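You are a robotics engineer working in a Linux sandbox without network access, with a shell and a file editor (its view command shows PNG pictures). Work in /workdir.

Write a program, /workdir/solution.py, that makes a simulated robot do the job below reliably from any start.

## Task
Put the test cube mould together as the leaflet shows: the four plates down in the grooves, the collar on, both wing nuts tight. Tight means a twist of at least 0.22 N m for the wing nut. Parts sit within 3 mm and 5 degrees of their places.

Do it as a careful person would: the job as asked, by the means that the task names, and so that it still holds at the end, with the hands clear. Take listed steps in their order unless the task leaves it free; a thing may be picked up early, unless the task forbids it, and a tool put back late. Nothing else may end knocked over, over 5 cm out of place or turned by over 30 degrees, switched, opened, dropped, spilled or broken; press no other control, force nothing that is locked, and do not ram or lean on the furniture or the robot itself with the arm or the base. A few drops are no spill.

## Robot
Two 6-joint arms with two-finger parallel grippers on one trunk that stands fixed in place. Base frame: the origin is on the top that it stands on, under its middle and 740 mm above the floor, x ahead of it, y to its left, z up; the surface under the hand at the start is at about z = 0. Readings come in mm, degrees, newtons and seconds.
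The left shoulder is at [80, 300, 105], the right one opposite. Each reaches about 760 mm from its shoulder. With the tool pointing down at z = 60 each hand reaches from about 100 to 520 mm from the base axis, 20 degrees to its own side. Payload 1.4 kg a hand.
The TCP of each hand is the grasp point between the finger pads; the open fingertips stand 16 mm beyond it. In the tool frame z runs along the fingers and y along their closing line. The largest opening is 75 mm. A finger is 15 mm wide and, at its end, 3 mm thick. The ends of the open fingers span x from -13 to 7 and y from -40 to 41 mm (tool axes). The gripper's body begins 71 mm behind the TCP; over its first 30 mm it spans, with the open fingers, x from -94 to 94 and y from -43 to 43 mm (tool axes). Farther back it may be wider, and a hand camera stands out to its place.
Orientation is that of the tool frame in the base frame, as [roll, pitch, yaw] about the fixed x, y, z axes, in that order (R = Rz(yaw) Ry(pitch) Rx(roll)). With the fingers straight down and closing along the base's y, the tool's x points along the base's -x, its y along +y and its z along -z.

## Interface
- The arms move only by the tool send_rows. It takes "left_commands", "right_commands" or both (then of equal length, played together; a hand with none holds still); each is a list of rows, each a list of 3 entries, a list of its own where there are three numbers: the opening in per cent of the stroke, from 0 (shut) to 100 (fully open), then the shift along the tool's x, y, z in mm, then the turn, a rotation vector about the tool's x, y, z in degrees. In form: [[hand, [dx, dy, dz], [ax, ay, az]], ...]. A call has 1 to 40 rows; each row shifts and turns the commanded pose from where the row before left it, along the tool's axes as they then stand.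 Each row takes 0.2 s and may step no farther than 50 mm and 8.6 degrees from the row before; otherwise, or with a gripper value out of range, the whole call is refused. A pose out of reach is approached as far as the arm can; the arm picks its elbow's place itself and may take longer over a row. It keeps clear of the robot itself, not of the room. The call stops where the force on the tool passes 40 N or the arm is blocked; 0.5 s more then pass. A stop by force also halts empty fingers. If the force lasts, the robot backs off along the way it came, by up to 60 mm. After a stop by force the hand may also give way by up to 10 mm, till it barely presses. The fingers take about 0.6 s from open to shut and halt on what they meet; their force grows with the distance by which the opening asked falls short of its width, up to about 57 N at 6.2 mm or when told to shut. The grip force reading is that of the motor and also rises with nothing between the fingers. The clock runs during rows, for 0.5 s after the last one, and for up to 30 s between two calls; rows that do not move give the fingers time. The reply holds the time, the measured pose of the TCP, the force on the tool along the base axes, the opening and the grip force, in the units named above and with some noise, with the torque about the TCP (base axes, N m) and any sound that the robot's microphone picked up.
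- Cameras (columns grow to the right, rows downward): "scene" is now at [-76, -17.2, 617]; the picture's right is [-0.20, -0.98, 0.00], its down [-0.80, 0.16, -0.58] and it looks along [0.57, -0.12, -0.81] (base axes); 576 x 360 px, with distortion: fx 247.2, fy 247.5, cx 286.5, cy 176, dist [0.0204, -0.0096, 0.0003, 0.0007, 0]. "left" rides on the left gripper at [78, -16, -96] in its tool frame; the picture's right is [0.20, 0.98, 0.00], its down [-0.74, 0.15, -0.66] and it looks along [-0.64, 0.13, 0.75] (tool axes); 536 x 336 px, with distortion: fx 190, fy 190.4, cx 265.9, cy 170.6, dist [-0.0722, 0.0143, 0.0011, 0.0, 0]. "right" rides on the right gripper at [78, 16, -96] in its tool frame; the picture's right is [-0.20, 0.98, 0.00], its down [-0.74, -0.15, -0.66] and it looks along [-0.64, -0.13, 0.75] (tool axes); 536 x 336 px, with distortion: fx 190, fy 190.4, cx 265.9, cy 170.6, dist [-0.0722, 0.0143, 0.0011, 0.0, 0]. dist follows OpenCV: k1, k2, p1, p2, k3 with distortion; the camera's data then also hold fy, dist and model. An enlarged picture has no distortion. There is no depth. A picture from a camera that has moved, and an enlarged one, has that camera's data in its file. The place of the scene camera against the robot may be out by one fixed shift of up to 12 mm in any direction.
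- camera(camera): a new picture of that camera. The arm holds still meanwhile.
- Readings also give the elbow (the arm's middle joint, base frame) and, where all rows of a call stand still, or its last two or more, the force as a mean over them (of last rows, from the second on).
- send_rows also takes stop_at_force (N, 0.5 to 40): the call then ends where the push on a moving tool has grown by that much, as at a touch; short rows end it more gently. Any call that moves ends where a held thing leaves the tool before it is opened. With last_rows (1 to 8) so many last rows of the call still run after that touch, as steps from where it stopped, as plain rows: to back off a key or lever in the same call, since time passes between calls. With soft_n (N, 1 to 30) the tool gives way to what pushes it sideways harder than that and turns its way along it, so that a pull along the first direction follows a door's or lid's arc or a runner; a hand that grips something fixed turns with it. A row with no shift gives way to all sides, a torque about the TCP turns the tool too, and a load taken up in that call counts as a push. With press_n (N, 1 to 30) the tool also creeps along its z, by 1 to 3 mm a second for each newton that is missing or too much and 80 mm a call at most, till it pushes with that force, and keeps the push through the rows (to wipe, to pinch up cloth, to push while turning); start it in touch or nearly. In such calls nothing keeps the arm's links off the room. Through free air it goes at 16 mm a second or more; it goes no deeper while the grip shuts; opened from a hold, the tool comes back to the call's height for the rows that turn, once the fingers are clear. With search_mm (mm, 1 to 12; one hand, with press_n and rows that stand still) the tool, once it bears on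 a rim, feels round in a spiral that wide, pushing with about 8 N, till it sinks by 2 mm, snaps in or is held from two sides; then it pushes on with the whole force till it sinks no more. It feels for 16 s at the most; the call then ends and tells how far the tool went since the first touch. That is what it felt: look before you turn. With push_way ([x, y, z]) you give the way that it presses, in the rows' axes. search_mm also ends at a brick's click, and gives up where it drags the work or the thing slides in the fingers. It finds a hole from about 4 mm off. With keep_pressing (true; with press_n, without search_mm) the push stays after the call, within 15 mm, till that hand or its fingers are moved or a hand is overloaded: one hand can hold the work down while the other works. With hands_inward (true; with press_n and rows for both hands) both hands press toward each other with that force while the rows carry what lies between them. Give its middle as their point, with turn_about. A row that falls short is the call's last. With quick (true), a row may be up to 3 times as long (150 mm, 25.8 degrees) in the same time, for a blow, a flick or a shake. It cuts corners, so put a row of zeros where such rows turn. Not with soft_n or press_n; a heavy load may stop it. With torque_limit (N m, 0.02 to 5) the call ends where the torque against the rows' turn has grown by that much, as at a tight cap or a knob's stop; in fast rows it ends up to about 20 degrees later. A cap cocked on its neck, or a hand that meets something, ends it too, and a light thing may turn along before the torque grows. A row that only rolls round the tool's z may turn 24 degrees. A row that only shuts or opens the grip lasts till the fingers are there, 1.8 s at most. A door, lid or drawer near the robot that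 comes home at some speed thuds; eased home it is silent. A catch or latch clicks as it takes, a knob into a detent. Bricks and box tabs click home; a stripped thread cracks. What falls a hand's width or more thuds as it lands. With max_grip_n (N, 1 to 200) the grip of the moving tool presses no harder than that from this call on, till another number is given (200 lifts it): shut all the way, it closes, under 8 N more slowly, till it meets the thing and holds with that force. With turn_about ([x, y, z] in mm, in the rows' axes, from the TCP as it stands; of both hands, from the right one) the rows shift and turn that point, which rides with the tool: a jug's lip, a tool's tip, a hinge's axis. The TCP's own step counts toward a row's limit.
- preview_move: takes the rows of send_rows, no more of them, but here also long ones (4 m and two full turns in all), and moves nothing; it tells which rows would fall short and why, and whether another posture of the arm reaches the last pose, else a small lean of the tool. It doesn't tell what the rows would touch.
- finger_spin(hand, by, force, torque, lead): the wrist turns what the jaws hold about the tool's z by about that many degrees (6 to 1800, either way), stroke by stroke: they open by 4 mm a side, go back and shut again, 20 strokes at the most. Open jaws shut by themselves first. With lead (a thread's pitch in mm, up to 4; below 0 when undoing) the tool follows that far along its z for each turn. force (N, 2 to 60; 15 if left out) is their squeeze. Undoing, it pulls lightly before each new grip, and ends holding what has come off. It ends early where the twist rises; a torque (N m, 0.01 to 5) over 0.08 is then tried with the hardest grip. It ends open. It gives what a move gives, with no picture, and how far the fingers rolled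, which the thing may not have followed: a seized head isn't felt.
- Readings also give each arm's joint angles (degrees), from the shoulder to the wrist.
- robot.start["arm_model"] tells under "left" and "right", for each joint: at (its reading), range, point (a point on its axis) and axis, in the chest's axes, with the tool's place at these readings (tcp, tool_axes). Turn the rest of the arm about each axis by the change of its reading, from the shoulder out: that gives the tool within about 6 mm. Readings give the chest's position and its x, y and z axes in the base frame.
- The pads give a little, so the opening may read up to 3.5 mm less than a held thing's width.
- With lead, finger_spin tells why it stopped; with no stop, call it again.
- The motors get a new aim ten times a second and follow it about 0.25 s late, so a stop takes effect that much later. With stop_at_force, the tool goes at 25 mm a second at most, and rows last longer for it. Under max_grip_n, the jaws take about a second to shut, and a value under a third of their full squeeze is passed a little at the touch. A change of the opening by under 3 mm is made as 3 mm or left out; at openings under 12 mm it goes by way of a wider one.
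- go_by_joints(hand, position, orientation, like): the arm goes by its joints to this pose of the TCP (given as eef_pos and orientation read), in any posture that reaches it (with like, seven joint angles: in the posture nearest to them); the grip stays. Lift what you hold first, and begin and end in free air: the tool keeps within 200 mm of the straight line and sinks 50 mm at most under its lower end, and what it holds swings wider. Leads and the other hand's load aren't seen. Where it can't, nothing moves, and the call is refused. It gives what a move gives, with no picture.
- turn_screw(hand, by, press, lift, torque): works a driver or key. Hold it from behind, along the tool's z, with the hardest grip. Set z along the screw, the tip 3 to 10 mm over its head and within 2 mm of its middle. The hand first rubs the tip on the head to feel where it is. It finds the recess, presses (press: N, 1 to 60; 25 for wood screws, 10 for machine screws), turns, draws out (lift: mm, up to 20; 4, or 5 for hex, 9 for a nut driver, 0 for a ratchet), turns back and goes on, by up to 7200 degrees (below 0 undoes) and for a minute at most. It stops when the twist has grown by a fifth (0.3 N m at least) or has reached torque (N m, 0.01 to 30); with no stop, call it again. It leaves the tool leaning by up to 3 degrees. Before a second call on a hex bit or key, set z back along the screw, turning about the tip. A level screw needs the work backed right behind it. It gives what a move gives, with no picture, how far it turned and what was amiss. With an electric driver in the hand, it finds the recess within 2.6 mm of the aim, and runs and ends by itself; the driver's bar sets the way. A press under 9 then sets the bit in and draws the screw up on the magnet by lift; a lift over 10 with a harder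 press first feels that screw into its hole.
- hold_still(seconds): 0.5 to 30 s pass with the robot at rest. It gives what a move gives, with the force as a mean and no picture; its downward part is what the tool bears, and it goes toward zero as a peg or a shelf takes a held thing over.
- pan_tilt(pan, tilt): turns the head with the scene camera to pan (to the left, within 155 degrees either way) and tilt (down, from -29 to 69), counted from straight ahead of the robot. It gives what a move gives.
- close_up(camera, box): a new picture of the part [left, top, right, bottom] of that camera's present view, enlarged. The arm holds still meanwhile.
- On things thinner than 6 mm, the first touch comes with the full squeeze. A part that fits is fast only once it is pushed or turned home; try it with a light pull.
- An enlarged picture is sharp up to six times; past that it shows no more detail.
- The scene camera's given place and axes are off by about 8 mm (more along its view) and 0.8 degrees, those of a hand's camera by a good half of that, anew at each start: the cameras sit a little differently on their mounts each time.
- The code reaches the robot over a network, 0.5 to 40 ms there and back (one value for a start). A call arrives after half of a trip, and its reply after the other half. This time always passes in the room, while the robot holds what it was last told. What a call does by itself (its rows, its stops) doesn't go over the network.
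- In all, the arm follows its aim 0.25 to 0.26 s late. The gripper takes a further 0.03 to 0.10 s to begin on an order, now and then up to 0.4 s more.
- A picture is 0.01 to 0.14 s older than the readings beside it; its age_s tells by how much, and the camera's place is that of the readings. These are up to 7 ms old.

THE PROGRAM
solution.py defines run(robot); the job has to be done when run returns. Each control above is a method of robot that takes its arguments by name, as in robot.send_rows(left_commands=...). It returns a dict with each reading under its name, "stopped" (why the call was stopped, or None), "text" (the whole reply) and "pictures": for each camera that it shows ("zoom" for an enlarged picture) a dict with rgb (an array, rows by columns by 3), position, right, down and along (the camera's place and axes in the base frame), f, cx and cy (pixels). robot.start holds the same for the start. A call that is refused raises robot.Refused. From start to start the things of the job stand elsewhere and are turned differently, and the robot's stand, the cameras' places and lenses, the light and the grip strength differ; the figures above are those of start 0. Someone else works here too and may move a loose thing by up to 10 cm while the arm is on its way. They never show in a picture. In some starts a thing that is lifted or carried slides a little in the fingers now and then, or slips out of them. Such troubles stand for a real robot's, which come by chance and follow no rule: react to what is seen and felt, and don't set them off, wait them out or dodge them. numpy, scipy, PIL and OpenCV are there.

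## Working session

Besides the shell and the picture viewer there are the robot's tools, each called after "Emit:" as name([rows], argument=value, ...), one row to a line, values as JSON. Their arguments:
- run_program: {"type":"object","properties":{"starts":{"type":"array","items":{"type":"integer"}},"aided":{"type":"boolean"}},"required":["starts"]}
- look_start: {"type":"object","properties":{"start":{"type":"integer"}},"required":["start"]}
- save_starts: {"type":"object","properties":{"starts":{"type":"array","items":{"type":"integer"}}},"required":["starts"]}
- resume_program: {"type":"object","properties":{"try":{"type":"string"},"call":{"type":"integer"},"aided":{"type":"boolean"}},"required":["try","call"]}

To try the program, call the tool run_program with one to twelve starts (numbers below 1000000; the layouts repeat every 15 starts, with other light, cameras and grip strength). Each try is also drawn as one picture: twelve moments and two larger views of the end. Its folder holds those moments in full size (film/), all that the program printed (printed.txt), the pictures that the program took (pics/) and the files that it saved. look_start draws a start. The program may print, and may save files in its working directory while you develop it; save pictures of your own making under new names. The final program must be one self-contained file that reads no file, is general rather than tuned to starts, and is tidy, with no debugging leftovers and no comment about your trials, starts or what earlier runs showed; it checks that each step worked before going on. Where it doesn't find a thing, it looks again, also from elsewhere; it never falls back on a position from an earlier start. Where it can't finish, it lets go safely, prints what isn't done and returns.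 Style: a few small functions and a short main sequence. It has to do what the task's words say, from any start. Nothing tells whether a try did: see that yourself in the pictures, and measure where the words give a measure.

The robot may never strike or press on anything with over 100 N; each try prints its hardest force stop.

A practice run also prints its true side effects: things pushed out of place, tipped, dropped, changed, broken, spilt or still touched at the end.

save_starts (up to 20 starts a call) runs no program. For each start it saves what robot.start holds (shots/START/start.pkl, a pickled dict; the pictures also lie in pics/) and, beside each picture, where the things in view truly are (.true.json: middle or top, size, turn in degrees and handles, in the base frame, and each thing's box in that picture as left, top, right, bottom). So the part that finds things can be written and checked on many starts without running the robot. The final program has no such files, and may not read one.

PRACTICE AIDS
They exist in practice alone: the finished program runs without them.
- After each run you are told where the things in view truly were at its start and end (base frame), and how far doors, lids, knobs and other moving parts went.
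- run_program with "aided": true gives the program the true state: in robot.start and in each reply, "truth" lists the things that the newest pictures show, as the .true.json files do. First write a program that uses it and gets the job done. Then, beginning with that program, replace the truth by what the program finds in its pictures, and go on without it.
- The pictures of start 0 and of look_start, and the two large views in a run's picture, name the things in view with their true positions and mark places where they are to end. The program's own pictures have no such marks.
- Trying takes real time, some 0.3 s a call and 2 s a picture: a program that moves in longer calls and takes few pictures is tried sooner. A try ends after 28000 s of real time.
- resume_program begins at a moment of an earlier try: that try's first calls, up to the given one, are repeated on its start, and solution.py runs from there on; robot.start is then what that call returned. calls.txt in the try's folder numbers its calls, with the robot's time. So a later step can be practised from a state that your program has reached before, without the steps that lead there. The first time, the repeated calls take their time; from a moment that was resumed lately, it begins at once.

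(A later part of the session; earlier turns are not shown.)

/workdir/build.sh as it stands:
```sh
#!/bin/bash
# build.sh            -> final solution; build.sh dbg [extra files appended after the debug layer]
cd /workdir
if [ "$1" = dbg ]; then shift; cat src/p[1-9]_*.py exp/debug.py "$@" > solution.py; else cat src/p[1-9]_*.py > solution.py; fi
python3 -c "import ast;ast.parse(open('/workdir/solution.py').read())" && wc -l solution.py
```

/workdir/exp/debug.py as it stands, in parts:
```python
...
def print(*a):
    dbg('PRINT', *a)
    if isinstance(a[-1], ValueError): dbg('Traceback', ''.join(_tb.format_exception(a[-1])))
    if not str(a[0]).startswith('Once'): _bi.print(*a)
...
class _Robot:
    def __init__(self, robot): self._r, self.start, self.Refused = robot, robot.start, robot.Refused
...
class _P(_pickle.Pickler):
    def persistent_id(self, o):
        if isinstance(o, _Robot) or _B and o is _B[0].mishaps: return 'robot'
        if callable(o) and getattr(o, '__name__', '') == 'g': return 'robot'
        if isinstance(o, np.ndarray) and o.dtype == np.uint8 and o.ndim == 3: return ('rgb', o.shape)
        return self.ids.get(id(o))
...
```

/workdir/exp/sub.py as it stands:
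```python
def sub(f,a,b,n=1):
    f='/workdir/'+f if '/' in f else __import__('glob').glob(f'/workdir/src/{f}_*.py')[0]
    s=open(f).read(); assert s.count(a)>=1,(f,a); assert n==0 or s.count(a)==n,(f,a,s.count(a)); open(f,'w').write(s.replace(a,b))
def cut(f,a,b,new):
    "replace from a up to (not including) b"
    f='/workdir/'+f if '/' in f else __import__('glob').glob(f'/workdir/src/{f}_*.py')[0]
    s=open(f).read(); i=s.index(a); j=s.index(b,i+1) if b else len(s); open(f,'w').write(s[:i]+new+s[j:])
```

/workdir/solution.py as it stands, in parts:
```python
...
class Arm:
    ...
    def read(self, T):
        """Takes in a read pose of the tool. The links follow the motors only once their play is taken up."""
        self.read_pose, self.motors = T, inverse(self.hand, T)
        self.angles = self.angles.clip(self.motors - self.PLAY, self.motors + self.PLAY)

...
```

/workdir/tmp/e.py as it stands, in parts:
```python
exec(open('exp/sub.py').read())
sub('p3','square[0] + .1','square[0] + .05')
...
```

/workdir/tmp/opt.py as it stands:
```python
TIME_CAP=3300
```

Emit:
run_program(starts=[76,62,63,64,80,98,99,70,56,89,75,73])

```text
start 76: the program ran to its end; ended at 222 s after 76 calls; force stops 0; side effects: none; picture: runs/033_start76/film.png
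truly, at the start (base frame, mm): mould base middle [350.0, 245.0, 44.0], turned 172.0 degrees; grooved side middle [325.0, 475.0, 25.0], turned -89.0 degrees; grooved side middle [141.0, 479.0, 25.0], turned 9.0 degrees; cross plate middle [235.0, -24.0, 29.0], turned -90.0 degrees; cross plate middle [235.0, -68.0, 29.0], turned -90.0 degrees; cross plate middle [235.0, -112.0, 29.0], turned -90.0 degrees; cross plate middle [235.0, -156.0, 29.0], turned -90.0 degrees; filling collar middle [428.0, 11.0, 10.0], turned -122.0 degrees; wing nut middle [491.0, 385.0, 8.0], turned 50.0 degrees; wing nut middle [437.0, 435.0, 8.0], turned 85.0 degrees; leaflet middle [672.0, 149.0, 133.0], turned -86.0 degrees
truly, at the end (base frame, mm): mould base middle [350.0, 245.0, 44.0], turned 172.0 degrees; grooved side middle [325.0, 475.0, 25.0], turned -89.0 degrees; grooved side middle [141.0, 479.0, 25.0], turned 9.0 degrees; cross plate middle [235.0, -24.0, 29.0], turned -90.0 degrees; cross plate middle [235.0, -68.0, 29.0], turned -90.0 degrees; cross plate middle [235.0, -112.0, 29.0], turned -90.0 degrees; cross plate middle [235.0, -156.0, 29.0], turned -90.0 degrees; filling collar middle [428.0, 11.0, 10.0], turned -122.0 degrees; wing nut middle [491.0, 385.0, 8.0], turned 50.0 degrees; wing nut middle [437.0, 435.0, 8.0], turned 85.0 degrees; leaflet middle [672.0, 149.0, 133.0], turned -86.0 degrees
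_pickle.PicklingError: Can't pickle <class '<run_path>.Trouble'>: import of module '<run_path>' failed

start 62: the program ran to its end; ended at 64 s after 43 calls; force stops 0; side effects: none; picture: runs/033_start62/film.png
truly, at the start (base frame, mm): mould base middle [282.0, 14.0, 44.0], turned 147.0 degrees; grooved side middle [404.0, 270.0, 25.0], turned -120.0 degrees; grooved side middle [177.0, 383.0, 25.0], turned 93.0 degrees; cross plate middle [235.0, -124.0, 29.0], turned -90.0 degrees; cross plate middle [235.0, -168.0, 29.0], turned -90.0 degrees; cross plate middle [235.0, -212.0, 29.0], turned -90.0 degrees; cross plate middle [235.0, -256.0, 29.0], turned -90.0 degrees; filling collar middle [416.0, -217.0, 10.0], turned 18.0 degrees; wing nut middle [266.0, 360.0, 8.0], turned 111.0 degrees; wing nut middle [294.0, 213.0, 8.0], turned -118.0 degrees; leaflet middle [665.0, 217.0, 133.0], turned -87.0 degrees
truly, at the end (base frame, mm): mould base middle [282.0, 14.0, 44.0], turned 147.0 degrees; grooved side middle [404.0, 270.0, 25.0], turned -120.0 degrees; grooved side middle [177.0, 383.0, 25.0], turned 93.0 degrees; cross plate middle [235.0, -124.0, 29.0], turned -90.0 degrees; cross plate middle [235.0, -168.0, 29.0], turned -90.0 degrees; cross plate middle [235.0, -212.0, 29.0], turned -90.0 degrees; cross plate middle [235.0, -256.0, 29.0], turned -90.0 degrees; filling collar middle [416.0, -217.0, 10.0], turned 18.0 degrees; wing nut middle [266.0, 360.0, 8.0], turned 111.0 degrees; wing nut middle [294.0, 213.0, 8.0], turned -118.0 degrees; leaflet middle [665.0, 217.0, 133.0], turned -87.0 degrees
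_pickle.PicklingError: Can't pickle <class '<run_path>.Trouble'>: import of module '<run_path>' failed

start 63: the program ran to its end; ended at 52 s after 32 calls; force stops 0; side effects: none; picture: runs/033_start63/film.png
truly, at the start (base frame, mm): mould base middle [166.0, 89.0, 44.0], turned -100.0 degrees; grooved side middle [331.0, 433.0, 25.0], turned -86.0 degrees; grooved side middle [495.0, 287.0, 25.0], turned -79.0 degrees; cross plate middle [235.0, -124.0, 29.0], turned -90.0 degrees; cross plate middle [235.0, -168.0, 29.0], turned -90.0 degrees; cross plate middle [235.0, -212.0, 29.0], turned -90.0 degrees; cross plate middle [235.0, -256.0, 29.0], turned -90.0 degrees; filling collar middle [351.0, 84.0, 10.0], turned -114.0 degrees; wing nut middle [351.0, 257.0, 8.0], turned 131.0 degrees; wing nut middle [196.0, 326.0, 8.0], turned 89.0 degrees; leaflet middle [675.0, 12.0, 133.0], turned -89.0 degrees
truly, at the end (base frame, mm): mould base middle [166.0, 89.0, 44.0], turned -100.0 degrees; grooved side middle [331.0, 433.0, 25.0], turned -86.0 degrees; grooved side middle [495.0, 287.0, 25.0], turned -79.0 degrees; cross plate middle [235.0, -124.0, 29.0], turned -90.0 degrees; cross plate middle [235.0, -168.0, 29.0], turned -90.0 degrees; cross plate middle [235.0, -212.0, 29.0], turned -90.0 degrees; cross plate middle [235.0, -256.0, 29.0], turned -90.0 degrees; filling collar middle [351.0, 84.0, 10.0], turned -114.0 degrees; wing nut middle [351.0, 257.0, 8.0], turned 131.0 degrees; wing nut middle [196.0, 326.0, 8.0], turned 89.0 degrees
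_pickle.PicklingError: Can't pickle <class '<run_path>.Trouble'>: import of module '<run_path>' failed

start 64: the program ran to its end; ended at 51 s after 31 calls; force stops 0; side effects: none; picture: runs/033_start64/film.png
truly, at the start (base frame, mm): mould base middle [214.0, 20.0, 44.0], turned -86.0 degrees; grooved side middle [365.0, 277.0, 25.0], turned -1.0 degrees; grooved side middle [216.0, 352.0, 25.0], turned -93.0 degrees; cross plate middle [235.0, -224.0, 29.0], turned -90.0 degrees; cross plate middle [235.0, -268.0, 29.0], turned -90.0 degrees; cross plate middle [235.0, -312.0, 29.0], turned -90.0 degrees; cross plate middle [235.0, -356.0, 29.0], turned -90.0 degrees; filling collar middle [439.0, -203.0, 10.0], turned -73.0 degrees; wing nut middle [413.0, 43.0, 8.0], turned -116.0 degrees; wing nut middle [353.0, 200.0, 8.0], turned 118.0 degrees; leaflet middle [664.0, 71.0, 133.0], turned -92.0 degrees
truly, at the end (base frame, mm): mould base middle [214.0, 20.0, 44.0], turned -86.0 degrees; grooved side middle [365.0, 277.0, 25.0], turned -1.0 degrees; grooved side middle [216.0, 352.0, 25.0], turned -93.0 degrees; cross plate middle [235.0, -224.0, 29.0], turned -90.0 degrees; cross plate middle [235.0, -268.0, 29.0], turned -90.0 degrees; cross plate middle [235.0, -312.0, 29.0], turned -90.0 degrees; cross plate middle [235.0, -356.0, 29.0], turned -90.0 degrees; filling collar middle [439.0, -203.0, 10.0], turned -73.0 degrees; wing nut middle [413.0, 43.0, 8.0], turned -116.0 degrees; wing nut middle [353.0, 200.0, 8.0], turned 118.0 degrees
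_pickle.PicklingError: Can't pickle <class '<run_path>.Trouble'>: import of module '<run_path>' failed

start 80: the program ran to its end; ended at 136 s after 55 calls; force stops 0; side effects: none; picture: runs/033_start80/film.png
truly, at the start (base frame, mm): mould base middle [267.0, 290.0, 44.0], turned -93.0 degrees; grooved side middle [439.0, 664.0, 25.0], turned -116.0 degrees; grooved side middle [31.0, 590.0, 25.0], turned 123.0 degrees; cross plate middle [235.0, 76.0, 29.0], turned -90.0 degrees; cross plate middle [235.0, 32.0, 29.0], turned -90.0 degrees; cross plate middle [235.0, -12.0, 29.0], turned -90.0 degrees; cross plate middle [235.0, -56.0, 29.0], turned -90.0 degrees; filling collar middle [458.0, 122.0, 10.0], turned -72.0 degrees; wing nut middle [410.0, 378.0, 8.0], turned 174.0 degrees; leaflet middle [681.0, 346.0, 133.0], turned -91.0 degrees
truly, at the end (base frame, mm): mould base middle [267.0, 290.0, 44.0], turned -93.0 degrees; grooved side middle [439.0, 664.0, 25.0], turned -116.0 degrees; grooved side middle [31.0, 590.0, 25.0], turned 123.0 degrees; cross plate middle [235.0, 76.0, 29.0], turned -90.0 degrees; cross plate middle [235.0, 32.0, 29.0], turned -90.0 degrees; cross plate middle [235.0, -12.0, 29.0], turned -90.0 degrees; cross plate middle [235.0, -56.0, 29.0], turned -90.0 degrees; filling collar middle [458.0, 122.0, 10.0], turned -72.0 degrees; wing nut middle [410.0, 378.0, 8.0], turned 174.0 degrees
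_pickle.PicklingError: Can't pickle <class '<run_path>.Trouble'>: import of module '<run_path>' failed

start 98: the program ran to its end; ended at 236 s after 77 calls; force stops 0; side effects: none; picture: runs/033_start98/film.png
truly, at the start (base frame, mm): mould base middle [337.0, 234.0, 45.0], turned 76.0 degrees; grooved side middle [-89.0, 182.0, 25.0], turned -99.0 degrees; grooved side middle [187.0, -36.0, 25.0], turned 70.0 degrees; cross plate middle [416.0, 395.0, 29.0], turned 45.0 degrees; cross plate middle [448.0, 426.0, 29.0], turned 45.0 degrees; cross plate middle [479.0, 457.0, 29.0], turned 45.0 degrees; cross plate middle [510.0, 489.0, 29.0], turned 45.0 degrees; filling collar middle [273.0, 438.0, 10.0], turned 37.0 degrees; wing nut middle [149.0, 304.0, 8.0], turned -135.0 degrees; leaflet middle [-105.0, 496.0, 133.0], turned 47.0 degrees
truly, at the end (base frame, mm): mould base middle [337.0, 234.0, 45.0], turned 76.0 degrees; grooved side middle [-89.0, 182.0, 25.0], turned -99.0 degrees; grooved side middle [187.0, -36.0, 25.0], turned 70.0 degrees; cross plate middle [416.0, 395.0, 29.0], turned 45.0 degrees; cross plate middle [448.0, 426.0, 29.0], turned 45.0 degrees; cross plate middle [479.0, 457.0, 29.0], turned 45.0 degrees; cross plate middle [510.0, 489.0, 29.0], turned 45.0 degrees; filling collar middle [273.0, 438.0, 10.0], turned 37.0 degrees; wing nut middle [149.0, 304.0, 8.0], turned -135.0 degrees; leaflet middle [-105.0, 496.0, 133.0], turned 47.0 degrees
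_pickle.PicklingError: Can't pickle <class '<run_path>.Trouble'>: import of module '<run_path>' failed

start 99: the program ran to its end; ended at 117 s after 47 calls; force stops 0; side effects: none; picture: runs/033_start99/film.png
truly, at the start (base frame, mm): mould base middle [268.0, -175.0, 44.0], turned 13.0 degrees; grooved side middle [333.0, 182.0, 25.0], turned -70.0 degrees; grooved side middle [218.0, 154.0, 25.0], turned -94.0 degrees; cross plate middle [235.0, -324.0, 29.0], turned -90.0 degrees; cross plate middle [235.0, -368.0, 29.0], turned -90.0 degrees; filling collar middle [446.0, -395.0, 10.0], turned 16.0 degrees; wing nut middle [231.0, -46.0, 8.0], turned 67.0 degrees; wing nut middle [90.0, 74.0, 8.0], turned 163.0 degrees; leaflet middle [667.0, -65.0, 133.0], turned -91.0 degrees
truly, at the end (base frame, mm): mould base middle [268.0, -175.0, 44.0], turned 13.0 degrees; grooved side middle [333.0, 182.0, 25.0], turned -70.0 degrees; grooved side middle [218.0, 154.0, 25.0], turned -94.0 degrees; cross plate middle [235.0, -324.0, 29.0], turned -90.0 degrees; cross plate middle [235.0, -368.0, 29.0], turned -90.0 degrees; cross plate middle [235.0, -412.0, 29.0], turned -90.0 degrees; cross plate middle [235.0, -456.0, 29.0], turned -90.0 degrees; filling collar middle [446.0, -395.0, 10.0], turned 16.0 degrees; wing nut middle [231.0, -46.0, 8.0], turned 67.0 degrees; wing nut middle [90.0, 74.0, 8.0], turned 163.0 degrees
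_pickle.PicklingError: Can't pickle <class '<run_path>.Trouble'>: import of module '<run_path>' failed

start 70: the program ran to its end; ended at 140 s after 58 calls; force stops 0; side effects: none; picture: runs/033_start70/film.png
truly, at the start (base frame, mm): mould base middle [279.0, 200.0, 44.0], turned 150.0 degrees; grooved side middle [457.0, 526.0, 25.0], turned -18.0 degrees; grooved side middle [119.0, 533.0, 25.0], turned 26.0 degrees; cross plate middle [235.0, -24.0, 29.0], turned -90.0 degrees; cross plate middle [235.0, -68.0, 29.0], turned -90.0 degrees; cross plate middle [235.0, -112.0, 29.0], turned -90.0 degrees; cross plate middle [235.0, -156.0, 29.0], turned -90.0 degrees; filling collar middle [440.0, -141.0, 10.0], turned -16.0 degrees; wing nut middle [337.0, 417.0, 8.0], turned 7.0 degrees; wing nut middle [316.0, 491.0, 8.0], turned -85.0 degrees; leaflet middle [634.0, 166.0, 133.0], turned -83.0 degrees
truly, at the end (base frame, mm): mould base middle [279.0, 200.0, 44.0], turned 150.0 degrees; grooved side middle [457.0, 526.0, 25.0], turned -18.0 degrees; grooved side middle [119.0, 533.0, 25.0], turned 26.0 degrees; cross plate middle [235.0, -24.0, 29.0], turned -90.0 degrees; cross plate middle [235.0, -68.0, 29.0], turned -90.0 degrees; cross plate middle [235.0, -112.0, 29.0], turned -90.0 degrees; cross plate middle [235.0, -156.0, 29.0], turned -90.0 degrees; filling collar middle [440.0, -141.0, 10.0], turned -16.0 degrees; wing nut middle [337.0, 417.0, 8.0], turned 7.0 degrees; wing nut middle [316.0, 491.0, 8.0], turned -85.0 degrees
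_pickle.PicklingError: Can't pickle <class '<run_path>.Trouble'>: import of module '<run_path>' failed

start 56: the program ran to its end; ended at 73 s after 39 calls; force stops 0; side effects: none; picture: runs/033_start56/film.png
truly, at the start (base frame, mm): mould base middle [369.0, 36.0, 44.0], turned 173.0 degrees; grooved side middle [292.0, 466.0, 25.0], turned 158.0 degrees; grooved side middle [382.0, 251.0, 25.0], turned -167.0 degrees; cross plate middle [235.0, -124.0, 29.0], turned -90.0 degrees; cross plate middle [235.0, -168.0, 29.0], turned -90.0 degrees; cross plate middle [235.0, -212.0, 29.0], turned -90.0 degrees; cross plate middle [235.0, -256.0, 29.0], turned -90.0 degrees; filling collar middle [421.0, -219.0, 10.0], turned 10.0 degrees; wing nut middle [408.0, 346.0, 8.0], turned -86.0 degrees; wing nut middle [223.0, 360.0, 8.0], turned 106.0 degrees; leaflet middle [637.0, 126.0, 133.0], turned -88.0 degrees
truly, at the end (base frame, mm): mould base middle [369.0, 36.0, 44.0], turned 173.0 degrees; grooved side middle [292.0, 466.0, 25.0], turned 158.0 degrees; grooved side middle [382.0, 251.0, 25.0], turned -167.0 degrees; cross plate middle [235.0, -124.0, 29.0], turned -90.0 degrees; cross plate middle [235.0, -168.0, 29.0], turned -90.0 degrees; cross plate middle [235.0, -212.0, 29.0], turned -90.0 degrees; cross plate middle [235.0, -256.0, 29.0], turned -90.0 degrees; filling collar middle [421.0, -219.0, 10.0], turned 10.0 degrees; wing nut middle [408.0, 346.0, 8.0], turned -86.0 degrees; wing nut middle [223.0, 360.0, 8.0], turned 106.0 degrees; leaflet middle [637.0, 126.0, 133.0], turned -88.0 degrees
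_pickle.PicklingError: Can't pickle <class '<run_path>.Trouble'>: import of module '<run_path>' failed

start 89: the program ran to its end; ended at 116 s after 47 calls; force stops 0; side effects: none; picture: runs/033_start89/film.png
truly, at the start (base frame, mm): mould base middle [258.0, -81.0, 44.0], turned 3.0 degrees; grooved side middle [272.0, 29.0, 25.0], turned -11.0 degrees; grooved side middle [333.0, 212.0, 25.0], turned 78.0 degrees; cross plate middle [235.0, -324.0, 29.0], turned -90.0 degrees; cross plate middle [235.0, -368.0, 29.0], turned -90.0 degrees; cross plate middle [235.0, -412.0, 29.0], turned -90.0 degrees; cross plate middle [235.0, -456.0, 29.0], turned -90.0 degrees; filling collar middle [455.0, -413.0, 10.0], turned 89.0 degrees; wing nut middle [419.0, 174.0, 8.0], turned -34.0 degrees; leaflet middle [593.0, 20.0, 133.0], turned -81.0 degrees
truly, at the end (base frame, mm): mould base middle [258.0, -81.0, 44.0], turned 3.0 degrees; grooved side middle [272.0, 29.0, 25.0], turned -11.0 degrees; grooved side middle [333.0, 212.0, 25.0], turned 78.0 degrees; cross plate middle [235.0, -324.0, 29.0], turned -90.0 degrees; cross plate middle [235.0, -368.0, 29.0], turned -90.0 degrees; cross plate middle [235.0, -412.0, 29.0], turned -90.0 degrees; cross plate middle [235.0, -456.0, 29.0], turned -90.0 degrees; filling collar middle [455.0, -413.0, 10.0], turned 89.0 degrees; wing nut middle [419.0, 174.0, 8.0], turned -34.0 degrees
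_pickle.PicklingError: Can't pickle <class '<run_path>.Trouble'>: import of module '<run_path>' failed

start 75: the program ran to its end; ended at 52 s after 31 calls; force stops 0; side effects: none; picture: runs/033_start75/film.png
truly, at the start (base frame, mm): mould base middle [312.0, 25.0, 44.0], turned 99.0 degrees; grooved side middle [115.0, 43.0, 25.0], turned -85.0 degrees; grooved side middle [363.0, 349.0, 25.0], turned 5.0 degrees; cross plate middle [235.0, -224.0, 29.0], turned -90.0 degrees; cross plate middle [235.0, -268.0, 29.0], turned -90.0 degrees; cross plate middle [235.0, -312.0, 29.0], turned -90.0 degrees; cross plate middle [235.0, -356.0, 29.0], turned -90.0 degrees; filling collar middle [456.0, -260.0, 10.0], turned 87.0 degrees; wing nut middle [122.0, 212.0, 8.0], turned -79.0 degrees; wing nut middle [501.0, 101.0, 8.0], turned -107.0 degrees; leaflet middle [673.0, 77.0, 133.0], turned -87.0 degrees
truly, at the end (base frame, mm): mould base middle [312.0, 25.0, 44.0], turned 99.0 degrees; grooved side middle [115.0, 43.0, 25.0], turned -85.0 degrees; grooved side middle [363.0, 349.0, 25.0], turned 5.0 degrees; cross plate middle [235.0, -224.0, 29.0], turned -90.0 degrees; cross plate middle [235.0, -268.0, 29.0], turned -90.0 degrees; cross plate middle [235.0, -312.0, 29.0], turned -90.0 degrees; cross plate middle [235.0, -356.0, 29.0], turned -90.0 degrees; filling collar middle [456.0, -260.0, 10.0], turned 87.0 degrees; wing nut middle [122.0, 212.0, 8.0], turned -79.0 degrees; wing nut middle [501.0, 101.0, 8.0], turned -107.0 degrees
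_pickle.PicklingError: Can't pickle <class '<run_path>.Trouble'>: import of module '<run_path>' failed

start 73: the program ran to its end; ended at 59 s after 36 calls; force stops 0; side effects: none; picture: runs/033_start73/film.png
truly, at the start (base frame, mm): mould base middle [208.0, -39.0, 44.0], turned -45.0 degrees; grooved side middle [306.0, 254.0, 25.0], turned -87.0 degrees; grooved side middle [246.0, 295.0, 25.0], turned 99.0 degrees; cross plate middle [235.0, -224.0, 29.0], turned -90.0 degrees; cross plate middle [235.0, -268.0, 29.0], turned -90.0 degrees; cross plate middle [235.0, -312.0, 29.0], turned -90.0 degrees; cross plate middle [235.0, -356.0, 29.0], turned -90.0 degrees; filling collar middle [486.0, -340.0, 10.0], turned 157.0 degrees; wing nut middle [382.0, 296.0, 8.0], turned -174.0 degrees; wing nut middle [414.0, 162.0, 8.0], turned -63.0 degrees; leaflet middle [582.0, -16.0, 133.0], turned -100.0 degrees
truly, at the end (base frame, mm): mould base middle [208.0, -39.0, 44.0], turned -45.0 degrees; grooved side middle [306.0, 254.0, 25.0], turned -87.0 degrees; grooved side middle [246.0, 295.0, 25.0], turned 99.0 degrees; cross plate middle [235.0, -224.0, 29.0], turned -90.0 degrees; cross plate middle [235.0, -268.0, 29.0], turned -90.0 degrees; cross plate middle [235.0, -312.0, 29.0], turned -90.0 degrees; cross plate middle [235.0, -356.0, 29.0], turned -90.0 degrees; filling collar middle [486.0, -340.0, 10.0], turned 157.0 degrees; wing nut middle [382.0, 296.0, 8.0], turned -174.0 degrees; wing nut middle [414.0, 162.0, 8.0], turned -63.0 degrees
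_pickle.PicklingError: Can't pickle <class '<run_path>.Trouble'>: import of module '<run_path>' failed
```

```bash
cd /workdir; python3 - <<'E'
exec(open('exp/sub.py').read())
sub('exp/debug.py',"        if isinstance(o, _Robot) or _B and o is _B[0].robot.Refused: return 'robot'\n","        if isinstance(o, _Robot) or _B and o is _B[0].mishaps: return 'robot'\n")
E
./build.sh dbg tmp/opt.py; cd tmp; python3 - <<'E'
import runpy,pickle,glob
g=runpy.run_path('/workdir/solution.py')
class R:
    class Refused(Exception): pass
    start=pickle.load(open(sorted(glob.glob('/workdir/shots/*/start.pkl'))[0],'rb'))
G=g['Bench'].__init__.__globals__
b=g['Bench'](g['_Robot'](R())); g['_save'](b,'side',[1,2]); print(glob.glob('states/*'))
try: raise ValueError('x')
except b.mishaps as t: g['print']('Once more:',t)
print(open('dbg.txt').read())
E
```

```text
2397 solution.py
['states/0000_side2.pkl']
[0 t0] PRINT Once more: x
[0 t0] Traceback Traceback (most recent call last):
  File "<stdin>", line 8, in <module>
ValueError: x
```

```bash
cd /workdir && cat tmp/opt.py && wc -l src/*.py solution.py && cat build.sh
```

```text
TIME_CAP=3300
    45 src/kin0.py
   163 src/p1_geometry.py
   160 src/p2_shapes.py
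   381 src/p3_vision.py
   176 src/p4_things.py
   203 src/p5_arm.py
   143 src/p6_space.py
   321 src/p7_bench.py
   528 src/p8_handling.py
   108 src/p9_task.py
   155 src/shape0.py
  2397 solution.py
  4780 total
#!/bin/bash
# build.sh            -> final solution; build.sh dbg [extra files appended after the debug layer]
cd /workdir
if [ "$1" = dbg ]; then shift; cat src/p[1-9]_*.py exp/debug.py "$@" > solution.py; else cat src/p[1-9]_*.py > solution.py; fi
python3 -c "import ast;ast.parse(open('/workdir/solution.py').read())" && wc -l solution.py
```

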